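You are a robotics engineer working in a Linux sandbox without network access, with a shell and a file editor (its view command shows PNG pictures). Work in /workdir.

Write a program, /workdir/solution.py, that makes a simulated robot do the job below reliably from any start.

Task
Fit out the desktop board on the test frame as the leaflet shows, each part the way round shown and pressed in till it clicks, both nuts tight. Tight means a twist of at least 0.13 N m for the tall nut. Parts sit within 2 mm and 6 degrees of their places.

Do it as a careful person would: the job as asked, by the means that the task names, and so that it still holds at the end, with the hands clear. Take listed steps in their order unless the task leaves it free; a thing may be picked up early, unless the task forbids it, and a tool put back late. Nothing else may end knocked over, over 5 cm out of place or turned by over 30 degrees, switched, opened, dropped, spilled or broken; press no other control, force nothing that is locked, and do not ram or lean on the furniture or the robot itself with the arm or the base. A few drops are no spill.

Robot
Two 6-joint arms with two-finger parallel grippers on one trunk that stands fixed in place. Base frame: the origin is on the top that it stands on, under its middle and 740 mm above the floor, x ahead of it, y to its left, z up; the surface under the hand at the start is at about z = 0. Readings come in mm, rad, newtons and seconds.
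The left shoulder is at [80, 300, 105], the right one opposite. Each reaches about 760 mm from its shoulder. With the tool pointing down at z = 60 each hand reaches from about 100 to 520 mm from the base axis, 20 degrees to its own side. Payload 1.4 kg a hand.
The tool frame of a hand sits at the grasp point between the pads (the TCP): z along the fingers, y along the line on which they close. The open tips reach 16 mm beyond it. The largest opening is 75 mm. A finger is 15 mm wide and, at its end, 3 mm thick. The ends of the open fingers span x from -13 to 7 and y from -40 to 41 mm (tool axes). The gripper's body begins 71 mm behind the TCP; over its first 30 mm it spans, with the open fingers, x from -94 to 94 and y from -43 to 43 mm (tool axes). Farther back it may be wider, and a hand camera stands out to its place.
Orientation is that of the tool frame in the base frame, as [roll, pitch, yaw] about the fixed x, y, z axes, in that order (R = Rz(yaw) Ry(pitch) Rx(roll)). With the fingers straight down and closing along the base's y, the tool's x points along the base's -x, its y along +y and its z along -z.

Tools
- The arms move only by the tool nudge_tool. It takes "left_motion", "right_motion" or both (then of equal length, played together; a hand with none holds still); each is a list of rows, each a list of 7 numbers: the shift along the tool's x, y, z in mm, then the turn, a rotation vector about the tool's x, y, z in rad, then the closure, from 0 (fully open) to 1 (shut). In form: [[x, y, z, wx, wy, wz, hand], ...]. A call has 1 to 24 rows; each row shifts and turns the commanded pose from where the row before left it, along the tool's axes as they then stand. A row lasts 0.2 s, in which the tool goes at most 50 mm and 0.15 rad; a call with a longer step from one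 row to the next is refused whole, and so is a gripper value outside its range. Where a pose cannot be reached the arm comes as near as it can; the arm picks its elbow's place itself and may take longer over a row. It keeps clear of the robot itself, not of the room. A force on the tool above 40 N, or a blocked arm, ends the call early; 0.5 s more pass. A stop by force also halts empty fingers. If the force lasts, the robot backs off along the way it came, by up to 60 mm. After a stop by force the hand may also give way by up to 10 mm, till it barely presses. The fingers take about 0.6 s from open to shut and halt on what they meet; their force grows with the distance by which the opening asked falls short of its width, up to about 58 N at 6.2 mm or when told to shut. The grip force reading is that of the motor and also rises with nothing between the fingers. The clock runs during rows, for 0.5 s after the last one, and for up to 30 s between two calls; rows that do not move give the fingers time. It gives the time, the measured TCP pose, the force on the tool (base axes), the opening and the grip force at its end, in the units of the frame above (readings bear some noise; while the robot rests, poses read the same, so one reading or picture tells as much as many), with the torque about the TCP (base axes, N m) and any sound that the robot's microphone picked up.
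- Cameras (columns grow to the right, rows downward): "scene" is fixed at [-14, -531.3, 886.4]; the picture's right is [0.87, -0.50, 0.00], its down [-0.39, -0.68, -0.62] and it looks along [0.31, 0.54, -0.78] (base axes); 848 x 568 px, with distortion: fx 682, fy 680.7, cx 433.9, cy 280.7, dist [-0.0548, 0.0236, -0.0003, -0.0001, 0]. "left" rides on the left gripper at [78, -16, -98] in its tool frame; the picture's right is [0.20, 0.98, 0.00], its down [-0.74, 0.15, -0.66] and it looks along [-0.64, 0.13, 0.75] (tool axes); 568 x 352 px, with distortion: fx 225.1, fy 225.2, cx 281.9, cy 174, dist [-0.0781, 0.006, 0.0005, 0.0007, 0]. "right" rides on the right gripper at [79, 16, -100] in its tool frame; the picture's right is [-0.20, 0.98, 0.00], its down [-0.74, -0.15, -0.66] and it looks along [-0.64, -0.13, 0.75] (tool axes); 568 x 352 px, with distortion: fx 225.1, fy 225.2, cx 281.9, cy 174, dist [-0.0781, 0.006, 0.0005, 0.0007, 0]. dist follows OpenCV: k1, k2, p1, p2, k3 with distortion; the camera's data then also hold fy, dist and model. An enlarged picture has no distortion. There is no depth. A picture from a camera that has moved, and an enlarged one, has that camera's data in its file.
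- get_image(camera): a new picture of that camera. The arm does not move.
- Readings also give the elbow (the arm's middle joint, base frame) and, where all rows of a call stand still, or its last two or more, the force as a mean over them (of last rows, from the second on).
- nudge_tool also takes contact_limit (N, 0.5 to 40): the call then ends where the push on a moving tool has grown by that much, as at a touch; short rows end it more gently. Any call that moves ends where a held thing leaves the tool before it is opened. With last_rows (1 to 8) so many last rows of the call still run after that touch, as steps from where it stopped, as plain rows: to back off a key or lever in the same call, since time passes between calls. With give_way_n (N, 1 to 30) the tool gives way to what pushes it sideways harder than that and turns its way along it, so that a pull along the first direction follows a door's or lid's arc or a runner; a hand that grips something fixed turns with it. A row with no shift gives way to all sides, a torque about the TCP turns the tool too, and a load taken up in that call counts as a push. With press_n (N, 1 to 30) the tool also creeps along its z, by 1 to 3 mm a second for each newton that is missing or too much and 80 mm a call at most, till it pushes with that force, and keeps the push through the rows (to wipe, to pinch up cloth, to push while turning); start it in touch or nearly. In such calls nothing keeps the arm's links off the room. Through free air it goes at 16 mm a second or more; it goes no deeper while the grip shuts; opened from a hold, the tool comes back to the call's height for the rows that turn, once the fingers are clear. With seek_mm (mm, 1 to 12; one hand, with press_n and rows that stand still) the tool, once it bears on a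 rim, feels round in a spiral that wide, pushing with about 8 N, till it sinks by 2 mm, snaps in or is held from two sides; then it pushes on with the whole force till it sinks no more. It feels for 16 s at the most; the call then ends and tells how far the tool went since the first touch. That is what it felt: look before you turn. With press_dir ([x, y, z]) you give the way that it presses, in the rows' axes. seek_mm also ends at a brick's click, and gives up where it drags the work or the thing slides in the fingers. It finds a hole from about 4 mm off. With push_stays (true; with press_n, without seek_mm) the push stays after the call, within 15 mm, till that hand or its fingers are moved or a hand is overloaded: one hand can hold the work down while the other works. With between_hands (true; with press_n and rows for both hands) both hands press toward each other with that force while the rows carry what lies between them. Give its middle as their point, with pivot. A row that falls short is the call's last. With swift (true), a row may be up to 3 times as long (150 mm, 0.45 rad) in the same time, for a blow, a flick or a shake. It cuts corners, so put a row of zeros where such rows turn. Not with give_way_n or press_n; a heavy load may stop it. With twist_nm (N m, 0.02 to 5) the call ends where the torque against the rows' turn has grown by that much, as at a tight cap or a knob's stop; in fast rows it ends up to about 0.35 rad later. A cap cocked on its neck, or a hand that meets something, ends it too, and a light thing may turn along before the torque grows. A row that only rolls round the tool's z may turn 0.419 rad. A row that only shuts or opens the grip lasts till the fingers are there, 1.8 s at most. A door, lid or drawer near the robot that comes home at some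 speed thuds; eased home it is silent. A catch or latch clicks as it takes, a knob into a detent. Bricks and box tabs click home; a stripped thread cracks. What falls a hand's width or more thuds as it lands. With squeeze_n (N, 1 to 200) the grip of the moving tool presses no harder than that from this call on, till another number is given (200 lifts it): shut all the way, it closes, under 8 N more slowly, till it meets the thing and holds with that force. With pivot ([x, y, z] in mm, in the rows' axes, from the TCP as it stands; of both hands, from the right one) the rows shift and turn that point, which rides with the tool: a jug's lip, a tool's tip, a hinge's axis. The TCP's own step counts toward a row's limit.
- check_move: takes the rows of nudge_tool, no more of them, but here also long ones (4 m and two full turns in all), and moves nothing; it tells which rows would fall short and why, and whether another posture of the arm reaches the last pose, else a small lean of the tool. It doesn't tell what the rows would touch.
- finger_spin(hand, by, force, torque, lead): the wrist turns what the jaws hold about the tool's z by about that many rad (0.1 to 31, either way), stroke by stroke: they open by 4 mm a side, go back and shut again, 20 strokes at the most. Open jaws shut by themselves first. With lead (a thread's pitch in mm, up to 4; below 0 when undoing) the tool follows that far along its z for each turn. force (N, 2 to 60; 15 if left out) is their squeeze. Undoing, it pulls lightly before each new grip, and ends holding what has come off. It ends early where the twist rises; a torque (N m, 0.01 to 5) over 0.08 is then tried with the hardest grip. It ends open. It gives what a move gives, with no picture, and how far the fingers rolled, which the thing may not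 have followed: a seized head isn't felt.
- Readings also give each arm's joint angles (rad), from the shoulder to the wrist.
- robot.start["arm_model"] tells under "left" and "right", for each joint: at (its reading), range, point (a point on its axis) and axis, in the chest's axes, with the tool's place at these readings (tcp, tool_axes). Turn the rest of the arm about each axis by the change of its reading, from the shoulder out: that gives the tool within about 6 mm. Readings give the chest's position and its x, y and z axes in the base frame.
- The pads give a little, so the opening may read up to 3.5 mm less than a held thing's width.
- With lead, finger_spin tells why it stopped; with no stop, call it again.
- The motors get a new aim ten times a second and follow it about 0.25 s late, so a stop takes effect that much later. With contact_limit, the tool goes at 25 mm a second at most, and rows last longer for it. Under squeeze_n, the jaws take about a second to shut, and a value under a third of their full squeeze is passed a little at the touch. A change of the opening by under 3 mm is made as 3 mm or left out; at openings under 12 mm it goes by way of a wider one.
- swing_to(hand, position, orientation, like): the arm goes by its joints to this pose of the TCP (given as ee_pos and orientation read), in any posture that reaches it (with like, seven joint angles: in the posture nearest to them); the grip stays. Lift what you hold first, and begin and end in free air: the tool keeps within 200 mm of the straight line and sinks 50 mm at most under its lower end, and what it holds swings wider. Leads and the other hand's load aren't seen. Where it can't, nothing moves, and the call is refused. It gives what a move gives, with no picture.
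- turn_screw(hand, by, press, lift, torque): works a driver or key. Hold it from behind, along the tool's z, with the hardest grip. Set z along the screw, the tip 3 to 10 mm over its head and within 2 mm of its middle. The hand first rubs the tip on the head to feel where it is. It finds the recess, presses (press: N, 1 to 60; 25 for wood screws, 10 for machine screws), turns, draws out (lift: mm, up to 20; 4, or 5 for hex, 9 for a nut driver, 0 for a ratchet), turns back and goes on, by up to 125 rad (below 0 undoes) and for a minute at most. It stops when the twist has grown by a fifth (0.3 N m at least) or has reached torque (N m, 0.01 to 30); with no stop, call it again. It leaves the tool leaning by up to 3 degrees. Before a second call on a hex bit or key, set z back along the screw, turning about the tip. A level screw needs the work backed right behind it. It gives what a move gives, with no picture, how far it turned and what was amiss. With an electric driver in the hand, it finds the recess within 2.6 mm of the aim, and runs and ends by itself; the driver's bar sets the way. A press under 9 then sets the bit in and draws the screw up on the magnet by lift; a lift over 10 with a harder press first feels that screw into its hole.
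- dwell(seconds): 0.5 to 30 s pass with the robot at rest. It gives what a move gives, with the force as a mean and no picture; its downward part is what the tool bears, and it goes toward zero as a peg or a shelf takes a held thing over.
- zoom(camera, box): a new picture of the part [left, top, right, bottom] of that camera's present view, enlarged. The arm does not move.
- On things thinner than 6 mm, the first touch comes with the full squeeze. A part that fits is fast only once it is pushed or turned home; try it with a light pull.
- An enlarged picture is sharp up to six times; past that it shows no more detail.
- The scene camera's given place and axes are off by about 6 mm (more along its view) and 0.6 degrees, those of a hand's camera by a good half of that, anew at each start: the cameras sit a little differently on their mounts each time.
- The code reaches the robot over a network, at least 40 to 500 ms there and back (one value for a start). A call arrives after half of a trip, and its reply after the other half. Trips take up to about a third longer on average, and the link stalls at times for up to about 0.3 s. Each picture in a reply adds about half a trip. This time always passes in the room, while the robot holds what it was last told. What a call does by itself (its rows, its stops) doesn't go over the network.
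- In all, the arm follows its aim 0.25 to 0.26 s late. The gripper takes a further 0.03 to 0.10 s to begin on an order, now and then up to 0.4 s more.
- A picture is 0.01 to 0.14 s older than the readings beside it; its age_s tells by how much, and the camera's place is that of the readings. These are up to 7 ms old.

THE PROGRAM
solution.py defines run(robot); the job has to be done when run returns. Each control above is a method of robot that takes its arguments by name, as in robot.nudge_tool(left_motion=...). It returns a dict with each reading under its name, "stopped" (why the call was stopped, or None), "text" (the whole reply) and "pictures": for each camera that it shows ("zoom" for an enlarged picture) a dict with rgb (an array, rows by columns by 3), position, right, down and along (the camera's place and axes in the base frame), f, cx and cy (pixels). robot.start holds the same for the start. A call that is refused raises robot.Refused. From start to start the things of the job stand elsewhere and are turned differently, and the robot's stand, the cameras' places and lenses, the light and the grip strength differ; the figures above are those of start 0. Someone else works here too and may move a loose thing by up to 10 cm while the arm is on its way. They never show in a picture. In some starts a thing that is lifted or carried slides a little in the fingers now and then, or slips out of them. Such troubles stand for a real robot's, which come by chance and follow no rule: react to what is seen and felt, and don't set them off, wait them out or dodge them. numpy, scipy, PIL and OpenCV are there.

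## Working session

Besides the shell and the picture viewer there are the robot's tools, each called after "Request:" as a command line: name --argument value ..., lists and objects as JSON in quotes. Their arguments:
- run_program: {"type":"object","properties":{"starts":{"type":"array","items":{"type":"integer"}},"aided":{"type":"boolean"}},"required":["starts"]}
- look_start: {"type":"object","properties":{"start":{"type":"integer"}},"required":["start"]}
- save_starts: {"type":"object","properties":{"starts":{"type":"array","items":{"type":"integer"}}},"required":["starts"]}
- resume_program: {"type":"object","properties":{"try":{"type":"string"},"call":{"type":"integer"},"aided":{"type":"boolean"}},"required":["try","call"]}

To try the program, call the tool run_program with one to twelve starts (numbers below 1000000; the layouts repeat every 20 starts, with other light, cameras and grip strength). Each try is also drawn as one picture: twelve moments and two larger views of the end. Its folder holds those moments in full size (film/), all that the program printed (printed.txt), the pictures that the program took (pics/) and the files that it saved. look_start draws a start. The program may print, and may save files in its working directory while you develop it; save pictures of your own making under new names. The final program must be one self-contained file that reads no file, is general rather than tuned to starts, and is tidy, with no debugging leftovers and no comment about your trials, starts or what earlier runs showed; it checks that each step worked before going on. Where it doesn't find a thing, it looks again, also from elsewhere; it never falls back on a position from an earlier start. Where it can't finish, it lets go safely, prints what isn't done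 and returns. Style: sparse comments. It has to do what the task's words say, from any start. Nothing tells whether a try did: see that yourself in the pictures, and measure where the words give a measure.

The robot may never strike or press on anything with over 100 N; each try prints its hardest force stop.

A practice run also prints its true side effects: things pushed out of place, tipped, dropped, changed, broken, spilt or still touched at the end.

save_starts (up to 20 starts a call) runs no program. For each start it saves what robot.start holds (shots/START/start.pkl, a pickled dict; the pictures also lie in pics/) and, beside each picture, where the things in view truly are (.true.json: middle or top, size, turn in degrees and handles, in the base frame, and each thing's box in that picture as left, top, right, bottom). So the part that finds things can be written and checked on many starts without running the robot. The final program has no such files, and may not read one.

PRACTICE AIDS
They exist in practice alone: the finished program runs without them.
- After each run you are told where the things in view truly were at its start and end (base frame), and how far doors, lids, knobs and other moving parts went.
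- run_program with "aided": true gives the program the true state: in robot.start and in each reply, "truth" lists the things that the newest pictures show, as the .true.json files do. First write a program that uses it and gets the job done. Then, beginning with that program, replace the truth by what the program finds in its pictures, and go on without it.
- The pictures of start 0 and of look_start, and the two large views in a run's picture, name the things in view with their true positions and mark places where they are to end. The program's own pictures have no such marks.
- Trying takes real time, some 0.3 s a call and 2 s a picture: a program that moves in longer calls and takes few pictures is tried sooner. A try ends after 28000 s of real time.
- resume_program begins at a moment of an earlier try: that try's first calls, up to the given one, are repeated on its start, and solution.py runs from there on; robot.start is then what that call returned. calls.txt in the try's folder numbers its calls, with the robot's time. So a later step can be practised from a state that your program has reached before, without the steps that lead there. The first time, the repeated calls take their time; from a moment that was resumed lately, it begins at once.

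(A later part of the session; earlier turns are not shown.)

```bash
cd /workdir; grep -n -i "stopped\|force" runs/026_start45/log.txt | cut -c1-220 | head -30; python3 dev/lg.py 026_start45 1000 1060 | cut -c1-200
```

```text
162:[353 575s]   r nudge_ 24 {'twist_nm': 0.25} tip (8.6 -59.9 44.8) F (6 5 4) open 14.8 G57 stopped in row 8 (right hand): the torque grew by the amount asked; the com 
166:[360 583s]   r nudge_ 24 {'twist_nm': 0.25} tip (8.5 -57.7 43.5) F (4 5 4) open 14.6 G57 stopped in row 4 (right hand): the torque grew by the amount asked; the com 
267:[643 1146s]   l nudge_ 24 {'twist_nm': 0.25} tip (7.9 20.3 44.2) F (-3 3 0) open 14.6 G57 stopped in row 22 (left hand): the torque grew by the amount asked; the com 
271:[650 1158s]   l nudge_ 24 {'twist_nm': 0.25} tip (7.0 20.5 43.7) F (6 -4 4) open 15.0 G57 stopped in row 9 (left hand): the torque grew by the amount asked; the comm 
399:[869 1435s]   l nudge_ 3 {} tip (-71.6 31.7 17.2) F (-2 1 14) open 5.9 G57 stopped in row 3 (left hand): the force on the tool passed its limit at 42  
655:[1316 2142s]   l nudge_ 9 {} tip (-19.6 95.6 64.3) F (-1 0 5) open 23.8 stopped in row 9 (left hand): the force on the tool passed its limit at 47  
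659:[1332 2173s]   l nudge_ 11 {} tip (-55.7 118.8 59.0) F (-2 3 4) open 23.8 stopped in row 11 (left hand): the force on the tool passed its limit at 45 
672:[1420 2368s]   l nudge_ 4 {} tip (21.2 92.6 68.4) F (-1 2 -2) open 23.8 stopped in row 4 (left hand): the force on the tool passed its limit at 40  

1003 inspect beeper e0.82 c0.74 t0.82 at (-173.4 -28.4 -23.0) z (0.97 0.26 0.01)
1003 plan beeper 6.1 ['l tip(0 -2 4) z(0.0 -1.0 0.0) w10.8', 'r tip(-2 -1 14) z(-0.5 -0.1 -0.9) w12']
1003 -- grasp beeper | l jaws 27.0 | e0.73 a0.81 c0.7 | e0.74 c0.7 | l jaws 3.0 G58 | e0.83 c0.7
1012 plan beeper 6.8 ['l tip(-3 3 3) z(-0.7 0.7 0.0) w10.8', 'r tip(2 2 14) z(0.4 0.4 -0.9) w12']
1012 -- hand_over beeper | r jaws 25.1 | e0.66 c0.6 | e0.73 c0.6
1020 ## beeper: the right arm cannot go straight there
1020 -- withdraw  | e0.68 c0.6
1022 plan beeper 3.4 ['l tip(3 0 2) z(1.0 0.0 0.0) w10.8', 'r tip(0 -1 13) z(0.1 -0.2 -1.0) w12']
1022 -- hand_over beeper | r jaws 25.1 | e0.69 c0.7 | e0.65 c0.6 | r jaws 11.8 G58 | l jaws 16.9 | e0.60 c0.5
1036 plan beeper 1.2 ['r tip(1 -4 15) z(0.2 -0.6 -0.8) w12']
1036 -- hover beeper
1039 e0.60 a0.00 c0.68 seat(-2.2 7.2 29.4 21.2 5.8 2.1)
1044 e0.77 a0.81 c0.75 seat(-2.1 6.1 29.9 19.6 -11.1 92.2)
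1044 ## beeper: the beeper has shifted in the fingers
1044 -- withdraw 
1045 e0.73 a0.00 c0.71 seat(-2.2 6.0 29.8 19.6 -11.1 92.3)
1045 plan beeper 5.2 ['r tip(1 0 14) z(0.3 0.1 -1.0) w12', 'l tip(-0 0 7) z(-0.0 0.0 1.0) w10.8', 'r tip(1 2 14) z(0.1 0.5 -0.9) w12']
1045 -- hand_over beeper | l jaws 23.0 | e0.69 c0.5 | e0.66 c0.5 | l jaws 9.7 G57 | r jaws 25.5 | e0.76 c0.5
1060 plan beeper 3.7 ['l tip(-0 0 9) z(0.0 -0.0 1.0) w10.8', 'r tip(-1 -2 14) z(-0.1 -0.5 -0.9) w12']
1060 -- hand_over beeper
```

```bash
cd /workdir; python3 dev/lg.py 026_start45 845 880 full| cut -c1-220;  python3 dev/lg.py 026_start45 1060 1290 | cut -c1-200
```

```text
845 sight e0.70 a0.77 c0.69 seat(0.4 -0.0 6.4 -0.2 0.5 0.1) rfix(0.0 0.2 -0.2) 0.5s
847 r nudge_ 1 {'squeeze_n': 200} tip (-70.3 -78.7 25.1) F (1 1 2) open 5.9 G56  
848 r nudge_ 8 {'press_n': 14} tip (-70.6 -79.6 21.7) F (1 2 14) open 5.9 G57  
849 r nudge_ 8 {'press_n': 22} tip (-70.7 -80.0 20.3) F (0 2 21) open 5.9 G57  
850 r nudge_ 8 {'press_n': 30} tip (-72.1 -82.0 16.6) F (-1 5 28) open 5.9 G57  
851 r nudge_ 6 {'press_n': 1} tip (-70.7 -79.6 22.3) F (-4 -4 8) open 5.9 G57  
851 -- let_go memory stick
852 r nudge_ 1 tip (-70.6 -79.3 19.6) F (-3 -5 -0) open 22.8  
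855 sight e0.74 a0.77 c0.73 seat(0.5 -0.0 5.5 0.9 0.8 0.0) rfix(0.7 0.2 -0.7) 1.1s
855 -- shove memory stick
855 -- grasp memory stick
857 l nudge_ 1 tip (-17.7 389.1 205.6) F (1 1 1) open 23.0  
859 sight e0.80 a0.78 c0.69 seat(0.3 -0.0 4.7 0.0 1.4 -0.0) lfix(-0.5 -0.7 0.3) 0.6s
861 sight e0.72 a0.81 c0.56 seat(0.4 -0.0 5.3 -0.4 0.9 -0.1) lfix(-0.7 -0.7 -0.2) 0.4s
863 l nudge_ 1 {'squeeze_n': 200} tip (-71.0 29.7 22.9) F (2 -1 0) open 6.1 G56  
864 l nudge_ 8 {'press_n': 14} tip (-70.8 30.9 20.4) F (1 -4 14) open 5.9 G56  
865 l nudge_ 8 {'press_n': 22} tip (-72.3 31.9 15.8) F (-0 -1 20) open 5.9 G57  
866 l nudge_ 8 {'press_n': 30} tip (-73.2 33.4 11.8) F (-0 -3 28) open 5.9 G56  
869 l nudge_ 3 tip (-71.6 31.7 17.2) F (-2 1 14) open 5.9 G57 stopped in row 3 (left hand): the force on the tool passed its limit at 42  
870 l nudge_ 6 {'press_n': 1} tip (-71.9 31.3 18.1) F (-1 1 6) open 5.9 G57  
870 -- let_go memory stick
871 l nudge_ 1 tip (-73.2 33.3 16.7) F (1 -1 2) open 23.0  
874 sight e0.83 a0.80 c0.63 seat(-0.2 -0.0 2.0 -1.5 0.9 0.2) lfix(-0.5 -1.1 -0.6) 1.1s
874 -- shove memory stick
874 -- grasp memory stick
876 r nudge_ 1 tip (-18.4 -484.3 205.8) F (-0 -0 0) open 22.8  
878 sight e0.79 a0.75 c0.76 seat(-0.1 0.0 2.2 -0.8 0.4 0.3) rfix(0.7 0.6 -0.4) 0.6s
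880 sight e0.70 a0.73 c0.67 seat(-0.0 -0.0 2.2 -0.4 0.1 0.2) rfix(1.1 -0.6 -0.8) 0.5s

1060 e0.76 c0.5
1060 plan beeper 3.7 ['l tip(-0 0 9) z(0.0 -0.0 1.0) w10.8', 'r tip(-1 -2 14) z(-0.1 -0.5 -0.9) w12']
1060 -- hand_over beeper | r jaws 25.5 | e0.82 c0.6 | e0.80 c0.6 | r jaws 11.6 G57 | l jaws 23.8 | e0.76 c0.7
1074 plan beeper 0.0 ['r tip(-0 -1 13) z(-0.1 -0.5 -0.9) w12']
1074 -- hover beeper
1077 e0.85 a0.00 c0.73 seat(-3.6 2.2 31.6 0.1 0.9 -0.2)
1082 e0.86 a0.83 c0.72 seat(-2.8 1.0 31.6 3.1 0.4 -0.0)
1087 e0.79 a0.81 c0.69 seat(0.9 0.6 11.2 -0.1 0.0 -0.1)
1092 e0.65 a0.81 c0.68 seat(0.2 0.5 7.0 -0.5 0.2 -0.2)
1097 e0.76 a0.82 c0.66 seat(0.2 0.0 8.9 -0.5 -0.0 0.2)
1098 r 9 P6} tip (68.8 26.4 13.4) F (4 3 5) open 11.4 G57  
1102 e0.77 a0.79 c0.63 seat(0.1 -0.1 1.3 -2.2 0.2 0.1)
1103 r 8 P14} tip (67.6 27.3 12.5) F (0 -1 14) open 11.4 G56  {'heard': 'snap'}
1104 r 6 P1} tip (67.7 27.3 13.6) F (-6 -6 5) open 11.4 G57  
1104 -- let_go beeper | r jaws 28.3
1110 e0.80 a0.81 c0.73 seat(-0.1 -0.3 0.2 -1.3 0.5 -0.0)
1110 ## ok beeper 0.3 0.3 1.4 k1 | ## > graphics card
1115 inspect graphics card e0.82 c0.67 t0.82 at (-171.9 -111.1 -20.2) z (0.99 -0.14 -0.00)
1115 plan graphics card 2.8 ['r tip(-28 -2 35) z(0.0 1.0 0.0) w42.7', 'l tip(2 -5 41) z(0.3 0.0 -1.0) w12.1']
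1115 -- grasp graphics card | r jaws 48.5 | e0.85 a0.74 c0.6 | e0.81 a0.73 c0.6 | r jaws 42.8 G11 | r jaws 42.2 G53 | e0.82 c0.6
1125 plan graphics card 2.0 ['r tip(-27 -8 35) z(-0.0 1.0 0.0) w42.7', 'l tip(0 -5 41) z(0.0 0.0 -1.0) w12.1']
1125 -- hand_over graphics card | l jaws 23.8 | e0.73 c0.6 | e0.76 c0.6 | l jaws 11.2 G57 | r jaws 56.0 | e0.72 c0.5
1138 plan graphics card -0.4 ['l tip(-1 -5 40) z(0.0 -0.0 -1.0) w12.1']
1138 -- hover graphics card
1141 e0.68 a0.00 c0.56 seat(1.3 -2.6 29.3 -0.3 -0.4 -0.1)
1146 e0.70 a0.84 c0.60 seat(1.4 -4.2 28.4 -0.3 -0.7 -0.4)
1151 e0.68 a0.81 c0.58 seat(-2.0 1.2 10.1 0.2 0.3 0.2)
1156 e0.66 a0.82 c0.58 seat(0.5 0.7 11.7 -0.0 0.1 0.1)
1161 e0.69 a0.81 c0.58 seat(0.2 0.8 9.8 -0.1 0.0 0.1)
1162 l 9 P6} tip (5.9 60.9 43.3) F (3 -1 4) open 11.2 G57  
1166 e0.67 a0.80 c0.57 seat(-0.1 0.1 1.0 -0.5 -0.2 0.1)
1167 l 8 P14} tip (6.0 61.5 42.4) F (1 -0 13) open 11.2 G57  
1168 l 8 P22} tip (5.4 61.2 41.5) F (3 -1 20) open 11.2 G57  
1169 l 8 P30} tip (4.4 61.5 37.9) F (4 -1 28) open 11.2 G57  {'heard': 'snap'}
1170 l 6 P1} tip (7.2 61.3 42.0) F (-4 2 6) open 11.2 G57  
1170 -- let_go graphics card | l jaws 28.3
1176 e0.73 a0.81 c0.58 seat(0.0 -0.0 -0.2 0.0 -0.1 0.2)
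1176 ## ok graphics card 0.2 -0.1 0.1 k1
1176 ## > test card
1181 inspect test card e0.92 c0.68 t0.92 at (59.9 -244.6 -20.9) z (-0.00 -0.09 1.00)
1181 plan test card 6.2 ['r tip(0 -3 37) z(0.0 0.0 -1.0) w7.9', 'l tip(-4 -1 27) z(-0.3 0.0 1.0) w2.8', 'r tip(-2 -5 32) z(0.0 -1.0 0.0) w56', 'l tip(2 -3 37) z(0.3 0.0 -1.0) w7.9']
1181 -- grasp test card | r jaws 24.1 | e0.66 a0.87 c0.5 | e0.68 a0.89 c0.5 | r jaws 7.2 G57 | e0.65 c0.5
1190 plan test card 6.2 ['r tip(-1 -3 41) z(0.1 -0.0 -1.0) w7.9', 'l tip(-4 -1 27) z(-0.3 0.0 1.0) w2.8', 'r tip(-2 -5 17) z(0.0 -1.0 -0.3) w56', 'l tip(2 -3 37) z(0.3 0.0 -1.0) w7.9']
1190 -- hand_over test card | l jaws 14.2 | e0.66 c0.5 | e0.68 c0.5 | l jaws 2.3 G57 | r jaws 20.9 | e0.67 c0.4
1203 plan test card 4.2 ['l tip(-5 -1 27) z(-0.3 -0.0 1.0) w2.8', 'r tip(-2 -5 17) z(0.0 -1.0 -0.3) w56', 'l tip(2 -3 37) z(0.3 0.0 -1.0) w7.9']
1203 -- hand_over test card | r jaws 67.5 | e0.76 c0.5 | e0.76 c0.6 | r jaws 55.7 G6 | r jaws 54.9 G56 | l jaws 16.3 | e0.84 c0.7
1219 plan test card 2.0 ['r tip(-2 -4 18) z(-0.0 -1.0 -0.3) w56', 'l tip(2 -3 37) z(0.3 0.0 -1.0) w7.9']
1219 -- hand_over test card | l jaws 20.3 | e0.85 c0.7 | e0.80 c0.6 | l jaws 6.8 G57 | r jaws 69.0 | e0.78 c0.5
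1234 plan test card -0.4 ['l tip(-0 -3 37) z(0.3 -0.0 -1.0) w7.9']
1234 -- hover test card
1237 e0.66 a0.00 c0.57 seat(-0.8 -0.6 30.9 0.2 0.2 -0.2)
1242 e0.60 a0.15 c0.47 seat(1.2 -1.7 31.4 -0.1 -1.3 -0.0)
1246 e0.56 a0.16 c0.47 seat(-0.3 -1.6 32.9 1.3 -1.2 0.8)
1246 ## test card: the test card is not seen at its socket
1246 -- withdraw 
1247 e0.63 a0.00 c0.57 seat(-0.8 -0.7 30.7 0.1 0.2 -0.2)
1247 plan test card 0.4 ['l tip(-1 -3 37) z(0.2 0.0 -1.0) w7.9']
1247 -- hover test card
1250 e0.65 a0.00 c0.57 seat(0.1 0.5 30.4 0.0 0.2 0.2)
1255 e0.71 a0.14 c0.52 seat(1.7 1.8 29.8 1.5 0.4 0.5)
1259 e0.65 a0.18 c0.52 seat(2.4 -0.2 31.6 4.2 -0.9 1.9)
1259 ## test card: the test card is not seen at its socket
1259 -- withdraw 
1260 e0.68 a0.00 c0.58 seat(0.1 0.5 30.5 0.0 0.1 0.2)
1260 plan test card 1.1 ['l tip(-1 -3 37) z(0.2 0.0 -1.0) w7.9']
1260 -- hover test card
1263 e0.67 a0.00 c0.58 seat(0.2 0.1 30.7 0.0 0.0 0.2)
1268 e0.59 a0.13 c0.50 seat(1.7 -0.4 31.1 0.0 -0.3 0.2)
1272 e0.58 a0.16 c0.5
1272 ## test card: the test card is not seen at its socket
1272 -- withdraw 
1273 e0.64 a0.00 c0.55 seat(0.2 -0.1 30.8 -0.1 0.1 0.3)
1273 plan test card 1.9 ['l tip(-1 -3 37) z(0.2 0.0 -1.0) w7.9']
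1273 -- hover test card
1276 e0.65 a0.00 c0.58 seat(0.3 -0.2 30.9 -0.1 0.1 0.3)
1281 e0.73 a0.10 c0.52 seat(0.2 0.8 34.1 1.3 -0.0 0.7)
1285 e0.74 a0.16 c0.53 seat(4.6 -0.5 34.8 3.9 -2.0 0.7)
1285 ## test card: the test card is not seen at its socket
1285 -- withdraw 
1285 ## FAILED the test card could not be fitted
1285 -- withdraw  | -- lay_down test card
1285 plan test card 6.7 ['l tip(4 -3 38) z(0.5 0.0 -0.9) w7.9']
1288 -- let_go test card | l jaws 23.8
```

View /workdir/runs/026_start45/film.png

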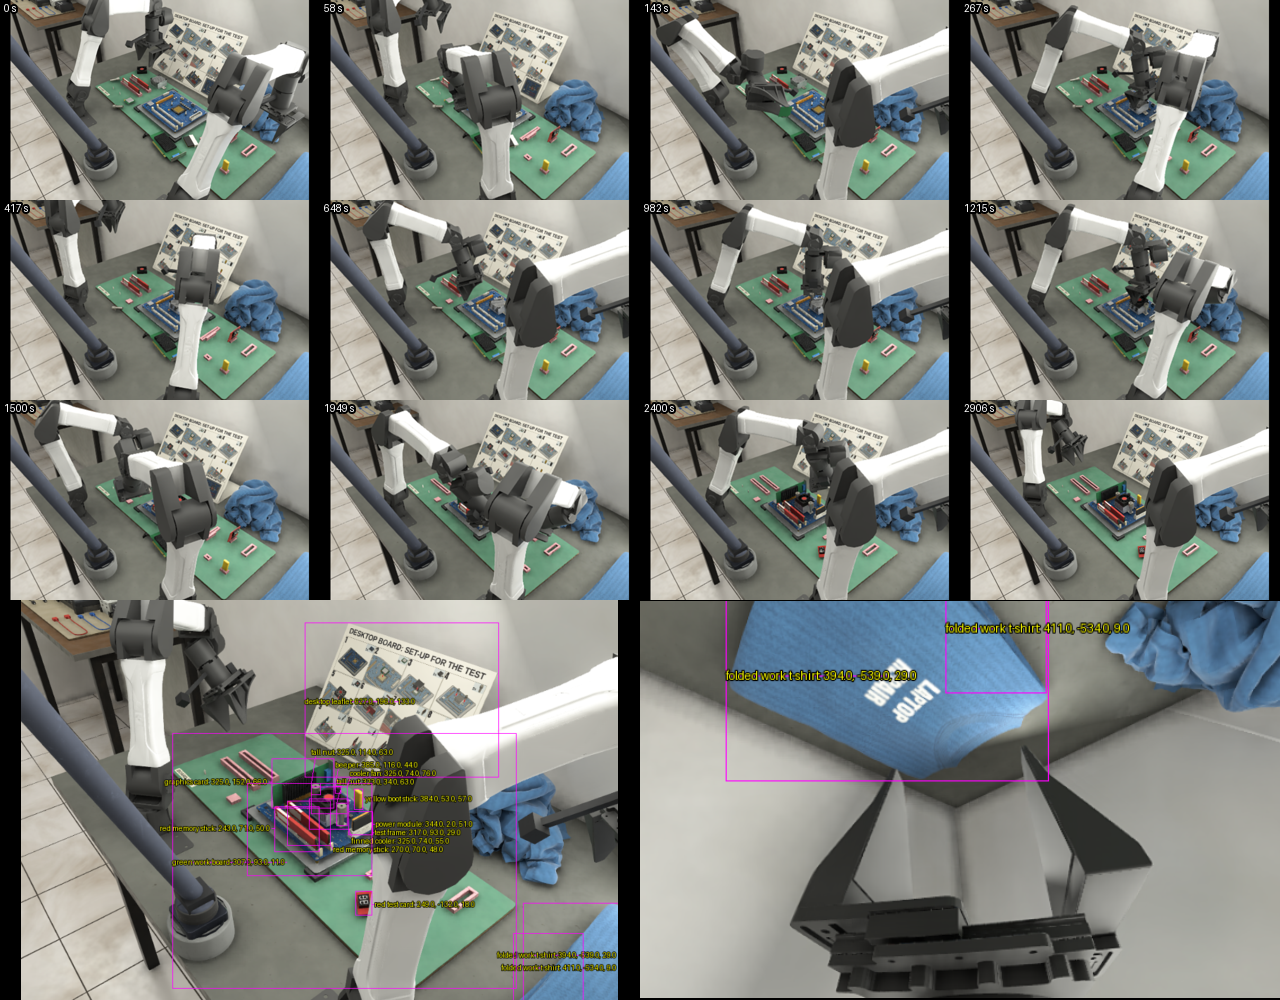

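```bash
cd /workdir; awk -F'[][ ]' '$2>=1186 && $2<=1243' runs/026_start45/log.txt | cut -c1-200; cat dev/hooks.py | head -120; cat dev/proxy.py | head -80
```

```text
[1186 1875s]   sight e0.68 a0.89 c0.52 rfix(0.3 -0.1 -0.4) 0.1s
[1188 1878s]   r nudge_ 1 {'squeeze_n': 200} tip (58.7 -251.6 17.0) F (-2 -0 0) open 7.2 G57  
[1190 1880s]   sight e0.65 a0.00 c0.52 tip(-0.5 -3.4 40.6) z(0.06 -0.00 -1.00) rfix(0.3 -0.1 -0.4) 0.1s
[1190 1880s] plan test card 6.2 ['r tip(-1 -3 41) z(0.1 -0.0 -1.0) w7.9', 'l tip(-4 -1 27) z(-0.3 0.0 1.0) w2.8', 'r tip(-2 -5 17) z(0.0 -1.0 -0.3) w56', 'l tip(2 -3 37) z(0.3 0.0 -1.0) w7.9'] 0.3s
[1190 1880s] -- hand_over test card
[1192 1887s]   l nudge_ 1 {} tip (-17.7 387.9 208.8) F (3 1 2) open 14.2  
[1195 1890s]   sight e0.66 a0.00 c0.52 tip(-1.8 -3.2 47.0) z(0.26 -0.00 -0.97) lfix(0.4 0.3 -0.7) rfix(1.3 2.2 -0.7) 3.9s
[1198 1896s]   sight e0.68 a0.00 c0.53 tip(-1.7 -3.2 47.0) z(0.25 -0.00 -0.97) lfix(1.0 0.9 -1.1) rfix(1.5 2.4 -0.2) 0.2s
[1200 1900s]   l nudge_ 1 {'squeeze_n': 200} tip (-73.4 -0.1 234.6) F (-3 1 -0) open 2.3 G57  
[1201 1901s]   r nudge_ 1 {} tip (-77.5 -20.0 234.3) F (0 -0 1) open 20.9  
[1203 1902s]   sight e0.67 a0.00 c0.42 tip(-5.1 -0.7 27.0) z(-0.29 -0.00 0.96) lfix(1.1 0.9 -1.2) 0.1s
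[1203 1902s] plan test card 4.2 ['l tip(-5 -1 27) z(-0.3 -0.0 1.0) w2.8', 'r tip(-2 -5 17) z(0.0 -1.0 -0.3) w56', 'l tip(2 -3 37) z(0.3 0.0 -1.0) w7.9'] 0.1s
[1203 1902s] -- hand_over test card
[1207 1916s]   r nudge_ 1 {} tip (-14.8 -481.8 205.7) F (2 -1 2) open 67.5  
[1210 1920s]   sight e0.76 a0.00 c0.59 tip(-5.0 -0.7 27.5) z(-0.27 -0.00 0.96) rfix(0.4 1.1 0.5) lfix(-1.9 0.2 0.0) 0.3s
[1213 1922s]   sight e0.76 a0.00 c0.62 tip(-5.0 -0.7 27.6) z(-0.27 -0.00 0.96) rfix(0.6 1.3 0.7) lfix(-2.1 -0.0 -0.0) 0.2s
[1215 1926s]   r nudge_ 1 {'squeeze_n': 9} tip (-174.1 -144.6 103.5) F (-1 -1 -0) open 55.7 G6  
[1216 1927s]   r nudge_ 1 {'squeeze_n': 200} tip (-174.3 -144.5 103.5) F (-3 -2 -0) open 54.9 G56  
[1217 1928s]   l nudge_ 1 {} tip (-177.2 -155.0 104.4) F (1 0 0) open 16.3  
[1219 1930s]   sight e0.84 a0.00 c0.75 tip(-2.0 -4.2 17.7) z(-0.00 -0.97 -0.26) rfix(0.6 1.4 0.7) 0.1s
[1219 1930s] plan test card 2.0 ['r tip(-2 -4 18) z(-0.0 -1.0 -0.3) w56', 'l tip(2 -3 37) z(0.3 0.0 -1.0) w7.9'] 0.1s
[1219 1930s] -- hand_over test card
[1223 1942s]   l nudge_ 1 {} tip (-18.2 385.8 207.6) F (0 -0 0) open 20.3  
[1226 1947s]   sight e0.85 a0.00 c0.70 tip(-2.0 -4.1 17.7) z(-0.00 -0.97 -0.26) lfix(-0.6 0.3 -0.3) rfix(-0.2 0.5 0.6) 0.2s
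[1229 1949s]   sight e0.80 a0.00 c0.67 tip(-2.0 -4.1 17.8) z(-0.00 -0.97 -0.26) lfix(-1.0 -0.1 -0.0) rfix(0.1 0.7 0.4) 0.2s
[1231 1953s]   l nudge_ 1 {'squeeze_n': 200} tip (-77.6 -152.8 94.6) F (-1 1 1) open 6.8 G57  
[1232 1954s]   r nudge_ 1 {} tip (-65.1 -156.1 81.8) F (-0 -1 1) open 69.0  
[1234 1956s]   sight e0.78 a0.00 c0.50 tip(-0.5 -3.3 36.6) z(0.25 -0.00 -0.97) lfix(-1.0 -0.2 0.0) 0.1s
[1234 1956s] plan test card -0.4 ['l tip(-0 -3 37) z(0.3 -0.0 -1.0) w7.9'] 0.0s
[1234 1956s] -- hover test card
[1237 1964s]   sight e0.66 a0.00 c0.57 seat(-0.8 -0.6 30.9 0.2 0.2 -0.2) tip(-0.7 -3.2 36.8) z(0.25 0.00 -0.97) lfix(-0.0 0.0 -0.0) 0.1s
[1242 1970s]   sight e0.60 a0.15 c0.47 seat(1.2 -1.7 31.4 -0.1 -1.3 -0.0) tip(-0.7 -3.2 36.8) z(0.25 0.00 -0.97) lfix(-0.0 0.0 -0.0) rfix(0.0 0.0 0.0) 14.8s
from dbg import *
import os,traceback,builtins
LOG=None; ROBOT=None; NPIC=[0]
def log(*a):
    print(f'[{ROBOT.n} {ROBOT.t:.0f}s]',*a,file=LOG,flush=True)
def f1(v,n=1): return '('+' '.join(f'{x:.{n}f}' for x in v)+')'
def crop(v,shape,T,scene,text=None,size=(426,264),which=(0,1)):
    w=copy.copy(v); s=size[0]/v.size[0]
    w.rgb=cv2.resize(v.rgb,size,interpolation=cv2.INTER_AREA); w.f=v.f*s; w.c=(v.c+.5)*s-.5; w.size=np.array(size,float)
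    return draw(w,[(shape,T),(FIXTURES,HERE)]+scene+v.hidden_by(),1,which,text)
def keep(fit,part):
    V=[dict(n=v.n,C=v.C,rough=v.rough,gain=v.arm.gain,stand=v.arm.name if v.stand is v.arm else v.n,side=v.arm.side,own=(v.op,v.own[0][1]),other=(v.op2,v.others[0][1])) for v in fit.views]
    names={id(t.shape):type(t).__name__ for t in RIG.things}
    pickle.dump(dict(n=ROBOT.n,part=type(part).__name__,T=fit.T,views=V,scene=[(names[id(s)],T) for s,T in fit.scene if id(s) in names],held=part.holder and part.holder.name,e=fit.edges,a=fit.anchored),FITS); FITS.flush()
def save_fit(fit,tag):
    os.makedirs('fits',exist_ok=True)
    mont([crop(v,fit.shape,fit.T,fit.scene,f'{tag} e{fit.edges:.2f} a{fit.anchored:.2f}' if k==0 else None) for k,v in enumerate(fit.views)],f'fits/{ROBOT.n:04d}_{tag}.jpg',len(fit.views),1,['']*9)
def install(robot,pics=True):
    global LOG,ROBOT,FITS
    FITS=open('fits.pkl','wb')
    def snap(v,dt,self,arm,*a,**k):
        global RIG
        RIG=self; v.n=ROBOT.n; v.op=arm.opening; v.op2=arm.other.opening
    wrap(Rig,'snap',snap)
    ROBOT=robot; LOG=open('log.txt','w')
    def sight(fit,dt,self,part,arms,*a,**k):
        s=f'  sight e{fit.edges:.2f} a{fit.anchored:.2f} c{fit.colours:.2f}'
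        if part.seat is not None and gap(fit.T,part.seat)[0]<40: s+=' seat'+f1(tw(inv(part.seat)@fit.T))
        if part.holder: s+=' tip'+f1(app(part.grip.G,[-1,0,TIP]))+' z'+f1(part.grip.G[:3,2],2)
        for arm in arms: s+=f' {arm.name[0]}fix'+f1(arm.tool[:3,3]-(inv(arm.fix)@arm.tool)[:3,3])
        log(s,f'{dt:.1f}s')
        keep(fit,part)
        if pics: save_fit(fit,part.name[:4])
    wrap(Handler,'sight',sight)
    def insp(fit,dt,self,part):
        log(f'inspect {part.name} e{fit.edges:.2f} c{fit.colours:.2f} t{fit.trust:.2f} at',f1(fit.T[:3,3]),'z',f1(fit.T[:3,2],2),f'{dt:.1f}s')
        keep(fit,part)
        if pics: save_fit(fit,'i'+part.name[:4])
    wrap(Handler,'inspect',insp)
    def gs(g): return 'tip'+f1(app(g.G,[-1,0,TIP]),0)+' z'+f1(g.G[:3,2],1)+f' w{g.width}'
    wrap(Planner,'plan',lambda pl,dt,self,part,*a:log('plan',part.name,f'{self.cost:.1f}',pl and [a.name[0]+' '+gs(g) for a,g in pl],f'{dt:.1f}s'))
    def call(rep,dt,self,control,**k):
        if control in('zoom','get_image'): return
        h='left' if 'left_motion' in k or k.get('hand')=='left' else 'right'; arm=getattr(self,h)
        opts={a:b for a,b in k.items() if 'motion' not in a and a not in('press_dir','pivot')}; rows=k.get(h+'_motion')
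        extra={a:b for a,b in rep.items() if not a.startswith(('left','right','chest')) and a not in('t','text','pictures','stopped','truth') and not a.startswith('stop')}
        grip=rows and not np.any(np.array(rows)[:,:6])
        if opts or rep['stopped'] or extra or grip: log(f'  {h[0]} {control[:6]} {len(rows or [])} {opts} tip',f1(app(arm.tool,[0,0,TIP])),'F',f1(arm.force,0),f'open {arm.opening:.1f}'+(f' G{rep[h+"_gripper_force"]:.0f}' if arm.closure==1 else ''),(rep['stopped'] or '')[:75],extra or '')
    wrap(Rig,'call',call)
def checkpoint(r):
    os.makedirs('cp',exist_ok=True); robot=r.robot; r.robot=None
    V=r.first_views; r.first_views=None
    if not os.path.exists('first.pkl'): pickle.dump(V,open('first.pkl','wb'))
    pickle.dump(r,open(f'cp/{ROBOT.n:04d}.pkl','wb')); r.robot=robot; r.first_views=V; log('CP')
def restore(robot,path):
    r=pickle.load(open(path,'rb')); r.robot=Log(robot); install(r.robot)
    r.first_views=pickle.load(open(os.path.dirname(path)+'/../first.pkl','rb'))
    for a in r.arms: a.take(robot.start)
    for p in r.things: p.shape=Shape(type(p).solids,p.shiny)
    return r
import pickle,cv2,numpy as np,time,glob,copy
class Log:
    """wraps robot, logs every call"""
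    def __init__(s,r):
        s.r=r; s.start=r.start; s.Refused=r.Refused; s.f=open('calls.pkl','wb'); s.n=0; s.t=0; s.put(('start',{},r.start))
    def put(s,rec):
        rep=dict(rec[2])
        if rep.get('pictures'): rep['pictures']={k:{**p,'rgb':cv2.imencode('.png',p['rgb'])[1]} for k,p in rep['pictures'].items()}
        pickle.dump((rec[0],rec[1],rep),s.f); s.f.flush()
    def __getattr__(s,name):
        def f(**k):
            try: rep=getattr(s.r,name)(**k)
            except s.Refused as e: s.put((name,k,{'refused':str(e)})); raise
            s.n+=1; s.t=rep.get('t',s.t); s.put((name,k,rep)); return rep
        return f
def records(path):
    if not path.endswith('.pkl'): path=glob.glob(f'/workdir/runs/{int(path):03d}_*/calls.pkl')[0]
    f=open(path,'rb'); out=[]
    while True:
        try: out.append(pickle.load(f))
        except EOFError: return out
def dec(rep):
    rep=dict(rep)
    if rep.get('pictures'): rep['pictures']={k:{**p,'rgb':cv2.imdecode(p['rgb'],1)} for k,p in rep['pictures'].items()}
    return rep
class End(BaseException): pass
class Replay:
    class Refused(Exception): pass
    def __init__(s,run,upto=None):
        s.R=records(str(run))[:upto]; s.start=dec(s.R[0][2]); s.n=0; s.t=0
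    def __getattr__(s,name):
        def f(**k):
            s.n+=1
            if s.n>=len(s.R): raise End('log ends')
            n,a,rep=s.R[s.n]
            if n!=name: raise End(f'diverged at {s.n}: {name} vs {n}')
            if 'refused' in rep: raise s.Refused(rep['refused'])
            s.t=rep.get('t',s.t); return dec(rep)
        return f
class Hybrid:
    """replays a log up to a call, then goes live"""
    def __init__(s,robot,path,upto):
        s.old=Replay(path); s.live=Log(robot); s.upto=upto; s.start=s.old.start; s.Refused=robot.Refused; s.old.Refused=robot.Refused
    n=property(lambda s:s.old.n+s.live.n); t=property(lambda s:s.live.t or s.old.t)
    def __getattr__(s,name): return getattr(s.old if s.old.n<s.upto else s.live,name)
```

```bash
cd /workdir; cat src/i_plan.py; cat src/b_models.py
```

```text
# ---------------------------------------------------------------- planning grips

STANDOFF, LIFT, HANDOVER = 28.0, 30.0, 1.6


@lru_cache(maxsize=None)
def clears_part(arm, part, grip, slack):
    """Whether a hand that opens by slack touches the part with its pads only."""
    hand = hand_model(arm.side, round(grip.width + 1), slack=slack)
    return hand.distance(app(inv(grip.G), part.shape.cloud(2.5)), 1) > 0.1


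@lru_cache(maxsize=None)
def middle_grips(arm, part):
    """A sample of the grips in which a hand may hold a part between two handovers, with their costs."""
    grips = (part.grips[k] for k in np.random.default_rng(2).permutation(len(part.grips)))
    return [(grip.cost, grip) for grip in itertools.islice((g for g in grips if clears_part(arm, part, g, 12.0)), 150)]


def hands_apart(arm, grip, other):
    """The room between two hands on one part."""
    M, rooms = inv(grip.G) @ other.G, []
    for side, a, b, T in (arm.side, grip, other, M), (-arm.side, other, grip, inv(M)):
        hand = hand_model(side, round(a.width), slack=12.0)
        rooms.append(hand.distance(app(T, hand_cloud(-side, b.width)), 8))
        if rooms[-1] < 1.5:
            break
    return min(rooms)


class Planner(Surveyor):
    """Chooses grips: one to pick a part up, one to fit it, and handovers between them."""

    def access(self, arm, part, T, grip, scene, lenient=False):
        """The cost of a grip on a part at T, and how wide to open for it; if lenient, the fingers may brush things."""
        tool, best = T @ grip.G, (np.inf, None)
        lift, give, margin = (0.5 * LIFT, 1.6, 0.0) if lenient else (LIFT, 0.0, 0.04)
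        q = arm.joints(np.array([tool, tool @ shift(0, 0, -STANDOFF), shift(0, 0, lift) @ tool]))
        cost = grip.cost + np.max(arm.strain(q, margin))
        if not np.isfinite(cost):
            return best
        posture = Posture(arm, q[0], grip.width)
        room, own = posture.from_scene(scene, 4) + give, posture.from_itself(25)
        for slack, extra in (6.0, 0.5), (10.0, 0.15), (16.0, 0):
            opening = min(grip.width + slack, OPEN)
            if room > 0 and clears_part(arm, part, grip.plain, slack):
                room = min(room, clearance(app(tool, hand_cloud(arm.side, opening)), scene, 4) + give)
                if room > 0:
                    best = min(best, (cost + extra + 0.9 / (room + 0.5) - 0.2, opening))
        if best[1] is None or own < -4 * give or posture.links_apart(Posture(arm.other, PARKED, OPEN)) < 0:
            return np.inf, None
        unseen = self.hidden(tool @ shift(0, 0, -STANDOFF) @ arm.eye, part.outline(T), scene)
        return best[0] + 3 * unseen ** 3 + 1 - own / 25, best[1]

    def opening_for(self, arm, part, T, grip):
        openings = (self.access(arm, part, T, grip, self.scene(part), lenient)[1] for lenient in (False, True))
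        return next(filter(None, openings), min(grip.width + 7, OPEN))

    def options(self, arm, part, T, grips, fitting, most, lenient=False):
        """Costs of the grips that an arm can have on a part at T, the cheapest first."""
        if not grips:
            return []
        scene, tools = self.scene(part), T @ np.array([grip.G for grip in grips])
        lean = np.arccos(np.clip(-tools[:, 2, 2], -1, 1))
        penalty = np.where(lean < part.lean + 0.1 * lenient, 4 * lean ** 2, np.inf) if fitting else lean ** 2
        rough, found = penalty + arm.strain(arm.joints(tools), 0) + [grip.cost for grip in grips], []
        for k in np.argsort(rough):
            if len(found) == most or rough[k] == np.inf:
                break
            cost = self.access(arm, part, T, grips[k], scene, lenient)[0]
            if cost < np.inf:
                found.append((cost + penalty[k], grips[k]))
        return sorted(found, key=lambda option: option[0])

    def meeting(self, arm, part, grip, other):
        """The part's pose in which it can pass from the arm's grip to the other arm's, or None."""
        chance = np.random.default_rng(1)
        T = arm.base @ pose(Rotation.random(6000, chance).as_matrix(),
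                            chance.uniform([140, -110, 110], [300, 110, 260], (6000, 3))) @ shift(-part.shape.centre)
        back = shift(0, 0, -STANDOFF - 10)
        q = [hand.joints(T @ g.G @ move) for move in (HERE, back) for hand, g in ((arm, grip), (arm.other, other))]
        cost = sum(hand.strain(j) for hand, j in zip((arm, arm.other) * 2, q)) / 2
        cost += 0.1 * sum(np.sum((j[:, 4:] - [PI / 2, 0]) ** 2, 1) for j in q[:2])
        cost = np.nan_to_num(cost + (T[:, 2, 3] - 100) / 150, nan=np.inf, posinf=np.inf)
        scene = self.scene(part)
        for k in np.argsort(cost)[:60]:
            if cost[k] < np.inf:
                a, b = Posture(arm, q[0][k], grip.width), Posture(arm.other, q[1][k], other.width + 16)
                if (min(a.cloud[:, 2].min(), b.cloud[:, 2].min()) > 45 and a.links_apart(b) > 5
                        and min(a.room(scene, 25), b.room(scene, 25)) >= 25):
                    return T[k]
        return None

    def relay(self, part, hands, layers, bound):
        """The cheapest way through layers of (cost, grip), one for each hand in turn; handovers are tested lazily."""
        grips = [[grip for _, grip in layer] for layer in layers]
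        costs = [np.array([cost for cost, _ in layer]) for layer in layers]
        axes = [np.array([grip.G[:3, 2] for grip in layer]) for layer in grips]
        steps, tested = [np.where(a @ b.T < 0.55, HANDOVER, np.inf) for a, b in zip(axes, axes[1:])], set()
        for _ in range(4000):
            totals = [costs[0]]
            for cost, matrix in zip(costs[1:], steps):
                totals.append(np.min(totals[-1][:, None] + matrix, 0) + cost)
            way = [totals[-1].argmin()]
            if totals[-1][way[0]] >= bound:
                break
            for total, matrix in zip(totals[-2::-1], steps[::-1]):
                way.insert(0, np.argmin(total + matrix[:, way[0]]))
            tests = [(stage, k, way[k], way[k + 1]) for stage in (0, 1) for k in range(len(steps))]
            stage, k, i, j = test = next((test for test in tests if test not in tested), (None,) * 4)
            if stage is None:
                return totals[-1].min(), [(hand, layer[i]) for hand, layer, i in zip(hands, grips, way)]
            tested.add(test)
            if stage == 0:
                room = hands_apart(hands[k], grips[k][i], grips[k + 1][j])
                steps[k][i, j] += 2 / room - 0.25 if room >= 1.5 else np.inf
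            elif self.meeting(hands[k], part, grips[k][i], grips[k + 1][j]) is None:
                steps[k][i, j] = np.inf
        return np.inf, None

    def plan(self, part, T=None):
        """The cheapest chain of (arm, grip) to the part's seat, from the pose T or else from its holder; or None."""
        ends, starts, plans = {}, {}, [(np.inf, None)]
        for arm in self.arms:
            fitting = [grip for grip in part.grips if grip.fits]
            found = self.options(arm, part, part.above(part.drop), fitting, True, 72 // part.turns)
            ends[arm] = [(cost, grip.moved(S @ grip.G)) for cost, grip in found for S in part.twins]
            if T is not None:
                starts[arm] = self.options(arm, part, T, part.grips, False, 100)
                costs = {grip: cost - grip.cost for cost, grip in ends[arm]}
                direct = [(cost + costs[grip], grip) for cost, grip in self.options(arm, part, T, list(costs), False, 40)]
            else:
                starts[arm] = [(0.0, part.grip)] * (part.holder is arm)
                direct = [(0.5 * cost - 0.5, part.grip) for cost, _ in self.endings(part)] * (part.holder is arm)
            plans += [(cost, [(arm, grip)]) for cost, grip in direct]
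        best = min(plans, key=lambda plan: plan[0])
        for count, arm in itertools.product((1, 2, 3), self.arms):
            hands = [arm, arm.other] * 2
            if starts[arm] and ends[hands[count]] and count * HANDOVER + 0.3 < best[0]:
                layers = [starts[arm], *(middle_grips(hand, part) for hand in hands[1:count]), ends[hands[count]]]
                best = min(best, self.relay(part, hands, layers, best[0] - 0.3), key=lambda plan: plan[0])
        self.cost = best[0]
        return best[1]

    def endings(self, part):
        """The ways to seat a part as it is held: their costs, and its grip as seen from the seat."""
        grips = [part.grip.moved(S @ part.grip.G) for S in part.twins if part.grip.fits]
        return self.options(part.holder, part, part.above(part.drop), grips, True, 24, True)

    def lodgings(self, arm, part, grip):
        """Poses in which a hand can lay a part on a free place of the mat: the handiest first, aslant if need be."""
        rests = (np.array(part.rests)[:, None] @ part.twins[:, :3, :3]).reshape(-1, 3, 3)
        rests = rests[np.argsort(rests[:, 2] @ grip.G[:3, 2], kind="stable")[:4]]
        places, scene = plane((-130, -350), (111, 351), 20, MAT_Z).reshape(-1, 1, 3), self.scene(part)
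        taken = self.loose(part) + [(HOLDERS, HERE), (part.shape, part.source)]
        others = cKDTree(np.vstack([app(T, shape.cloud(6)) for shape, T in taken])[:, :2])
        for slant in 0, 0.5, 1:
            R = np.array([rmat(slant * unit(np.cross(EZ, rest @ grip.G[:3, 2]))) @ rest for rest in rests])
            R = (rz(np.arange(12) * PI / 6)[:, None] @ R).reshape(-1, 3, 3)
            P = (part.outline(HERE) - part.shape.centre) @ np.swapaxes(R, 1, 2)
            T = pose(R, places - R @ part.shape.centre - P[..., 2].min(1)[:, None] * EZ).reshape(-1, 4, 4)
            room = others.query((places[:, None] + P)[..., :2], distance_upper_bound=25)[0].min(-1).ravel()
            tools = T @ grip.G
            cost = (arm.strain(arm.joints(tools)) + 2 * tools[:, 2, 2] - np.minimum(room, 25) / 10
                    + np.hypot(T[:, 0, 3] + 20, abs(T[:, 1, 3]) - 230) / 150)
            cost = np.where((room > 7 + 8 * slant) & (abs(T[:, 1, 3]) > 140) & np.isfinite(cost), cost, np.inf)
            yield from (T[k] for k in np.argsort(cost)[:150]
                        if cost[k] < np.inf and self.access(arm, part, T[k], grip, scene, True)[1])


# ---------------------------------------------------------------- models
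# The world frame sits on the middle of the board's top, with the robot's axes. Millimetres throughout.

TABLE_Z, MAT_Z = -29.5, -21.5
BLUE, GREEN, MAT, PINK = (.27, .43, .66), (.33, .58, .36), (.45, .64, .51), (.9, .68, .72)
RED, ORANGE, YELLOW, GOLD = (.85, .28, .24), (.9, .6, .2), (.95, .75, .2), (.85, .75, .42)
WHITE, CREAM, STEEL, GREY = (.9, .88, .85), (.88, .85, .72), (.75, .73, .7), (.62, .62, .63)
SLATE, BROWN, DARK, BLACK = (.47, .46, .45), (.4, .3, .22), (.27, .27, .28), (.14, .14, .14)
CORNERS = list(itertools.product((-1, 1), repeat=2))
CPU_X, CPU_Y, STUD_Y = 8, -18, (-58, 22)
MAT_X, MAT_SIZE = -10, (280, 760)


def board_model():
    solids = prism(rounded(0, 0, 170, 202, 3), -1.6, 0, BLUE, round_=True)
    solids += prism(rounded(0, 0, 200, 236, 7.5), -18.2, -10.7, GREY, round_=True)
    solids += box(CPU_X, CPU_Y, 43.8, 43.8, 0, 4, DARK) + box(CPU_X, CPU_Y, 31, 31, 4, 4.05, GOLD)
    for u, v in CORNERS:
        solids += wall(0, CPU_X + u * 10.1, CPU_X + u * 21.9, CPU_Y + v * 19, CPU_Y + v * 21.9, 4, 6.6, 1.2, DARK)
        solids += wall(1, CPU_Y + v * 10.1, CPU_Y + v * 21.9, CPU_X + u * 19, CPU_X + u * 21.9, 4, 6.6, 1.2, DARK)
        solids += rod(80 * u, 96 * v, 5.3, 0, 0.6, STEEL, 12)
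    solids += prism([(-22, 12), (-12.8, 12), (-22, 2.8)], 0, 0.05, ORANGE) + box(30, -80.5, 10, 3, 0, 0.05, ORANGE)
    for y in STUD_Y:
        solids += rod(CPU_X, y, 7, 0, 7.5, STEEL, 12, faint=True) + rod(CPU_X, y, 4, 7.5, 18.7, STEEL, 12)
        solids += taper(ring(CPU_X, y, 4, 12), ring(CPU_X, y, 2.2, 12), 18.7, 19.9, STEEL)
    for x in -46, -71:
        solids += box(x, -24, 1.8, 133.4, 0, 1, DARK, faint=True)
        for s in -1, 1:
            solids += wall(1, -90.7, 42.7, x + s * 0.9, x + s * 3.5, 0, 7.45, 1.2, WHITE)
            solids += wall(0, x - 3.45, x + 3.45, s * 66.7 - 24, s * 72.85 - 24, 0, 17.1, 2.7, CREAM)
    for *size, height, colour in ((8, 66, 89.4, 7.2, 85, 1.95, 9.6, ORANGE), (38, 92, 29.5, 7.2, 24.5, 1.95, 9.6, WHITE),
                                  (68, 25, 8.55, 14.5, 4.6, 10.5, 9.1, CREAM), (30, -90, 56, 14, 51.3, 9.4, 11.05, WHITE),
                                  (68, -38, 8.6, 16, 5.3, 12.7, 12.5, (.5, .55, .6))):
        solids += pocket(*size, 0, height, 1.2, colour) + box(*size[:2], *size[4:], 0, 2, DARK, faint=True)
    solids += box(-52, 84, 22, 22, 0, 4.45, WHITE)
    for y in range(-44, 7, 10):
        solids += box(44, y, 7.6, 7.6, 0, 5.5, SLATE)
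    for x, y in (52, 44), (42, 44), (72, -6), (56, -68), (46, -68):
        solids += rod(x, y, 6.5, 0, 7.55, (.5, .58, .7), 12, top=WHITE)
    for x, y in (53.2, 16.9), (28.6, 41.6), (-69.8, 86.3), (70.7, 79.1):
        solids += box(x, y, 7.1, 7.1, 0, 0.8, DARK)
    return solids


def bench_model():
    """The mat with the test frame's foot and the holders."""
    solids = prism(rounded(MAT_X, 0, *MAT_SIZE, 8), TABLE_Z, MAT_Z, BROWN, top=MAT, round_=True)
    solids += box(0, 0, 208, 246, MAT_Z, -17.5, DARK, faint=True)
    for u, v in CORNERS:
        solids += box(91 * u, 123 * v, 33, 8, MAT_Z, -12, DARK, faint=True)
    for *size, top in ((15, 250, 19.4, 145.6, 8.2, 133.9, -8.4), (-35, 250, 19.4, 145.6, 8.2, 133.9, -8.4),
                       (60, -315, 63.5, 21.5, 51.4, 9.3, -13), (-70, -315, 17.3, 24.7, 5.3, 12.5, -12.5),
                       (-70, -245, 16.6, 22.5, 4.6, 10.6, -14.5)):
        solids += pocket(*size, MAT_Z, top, 0.5, PINK)
    for *size, top in ((20, -180, 96, 14, -14.5), (10, -187, 50, 7.5, -8.3), (60, -250, 37, 14, -14.5),
                       (-95, 175, 24, 24, -13.5)):
        solids += box(*size, MAT_Z, top, PINK, faint=True)
    for y in 250, 305:
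        solids += rod(-95, y, 3.3, MAT_Z, -9.5, STEEL, 12)
    return solids + box(-137.2, 317, 14.1, 82, MAT_Z, MAT_Z + 0.05, CREAM, faint=True)


def room_model():
    """The table, and the space behind the mat where the leaflet stands."""
    return (block(-600, 600, -900, 900, TABLE_Z - 200, TABLE_Z, SLATE, faint=True),
            slab([(150, TABLE_Z), (600, TABLE_Z), (600, 250), (240, 250)], -900, 900, WHITE, faint=True))


def stand_model():
    """The robot's own fixed parts, in its base frame."""
    solids = rod(15, 0, 150, 0, 90, GREY, 8, faint=True) + rod(15, 0, 80, 90, 900, GREY, 8, faint=True)
    for y in -300, 300:
        solids += box(60, y, 76, 205, 0, 22, DARK, faint=True) + rod(60, y, 100, 22, 135, DARK, 8, faint=True)
    return solids


FINGER = ((16, 6, -4.6, 0, 2.6), (8, 6.5, -12.2, 0, 3.9), (-2, 6.5, -20.8, 0.1, 5.55), (-14, 6.5, -31.9, 0.95, 8.15),
          (-28, 6.5, -44.1, 1.7, 14.15), (-42, 6.5, -62.7, 2.85, 19.9), (-52, 6.5, -95, 3, 25), (-67, 6.5, -95, 3, 25))
TIP = FINGER[0][0]


def finger_model(side, opening, sweep=0.0):
    cuts = [[(x, side * (opening / 2 + y), z)
             for x, y in ((front, inner), (back, inner), (back, outer + sweep), (front, outer + sweep))]
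            for z, front, back, inner, outer in FINGER]
    return sum((loft(a, b, BLACK, faint=b[0][2] < -42) for a, b in zip(cuts, cuts[1:])), [])


def body_model(side):
    y = 16 * side
    return (block(-95, 14, -47, 47, -86, -59, BLACK, faint=True) + rod(-44, 0, 62, -145, -86, BLACK, 8, faint=True)
            + block(-97, -73, -22, 22, -112, -86, BLACK, faint=True)
            + block(-15, 75, min(y, 0) - 6, max(y, 0) + 6, -122, -108, BLACK, faint=True)
            + block(73, 105, y - 16, y + 16, -127, -91, BLACK, faint=True))


@lru_cache(maxsize=256)
def hand_model(side, opening, own=False, slack=0.0):
    """A gripper in its tool frame, with the room it takes to open by slack; for its own camera, without the camera."""
    return Shape(finger_model(-1, opening, slack / 2) + finger_model(1, opening, slack / 2)
                 + body_model(side)[:1 if own else None])


def finger_cloud():
    finger = Shape(finger_model(1, 0))
    return np.vstack([P[(P[:, 2] > z0) & (P[:, 2] <= z1)] for P, z0, z1 in (
        (finger.cloud(2.5), 4, 99), (finger.cloud(5), -25, 4), (finger.cloud(11), -99, -25))])


BOARD, BENCH, STAND = Shape(board_model()), Shape(bench_model()), Shape(stand_model())
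TABLE, BACKDROP = map(Shape, room_model())
FIXTURES, HOLDERS = Shape(BOARD.solids + BENCH.solids), Shape(BENCH.solids[1:])
FINGER_CLOUD, BODY_CLOUD = finger_cloud(), {side: Shape(body_model(side)).cloud(14) for side in (-1, 1)}
HERE = np.eye(4)


def hand_cloud(side, opening):
    finger = FINGER_CLOUD + opening / 2 * EY
    return np.vstack([finger, finger * [1, -1, 1], BODY_CLOUD[side]])


def ground(x, y):
    on_mat = (abs(x - MAT_X) < MAT_SIZE[0] / 2) & (abs(y) < MAT_SIZE[1] / 2)
    return np.select([(abs(x) < 87) & (abs(y) < 103), (abs(x) < 102) & (abs(y) < 120), on_mat], [2, -8, MAT_Z], TABLE_Z)
```

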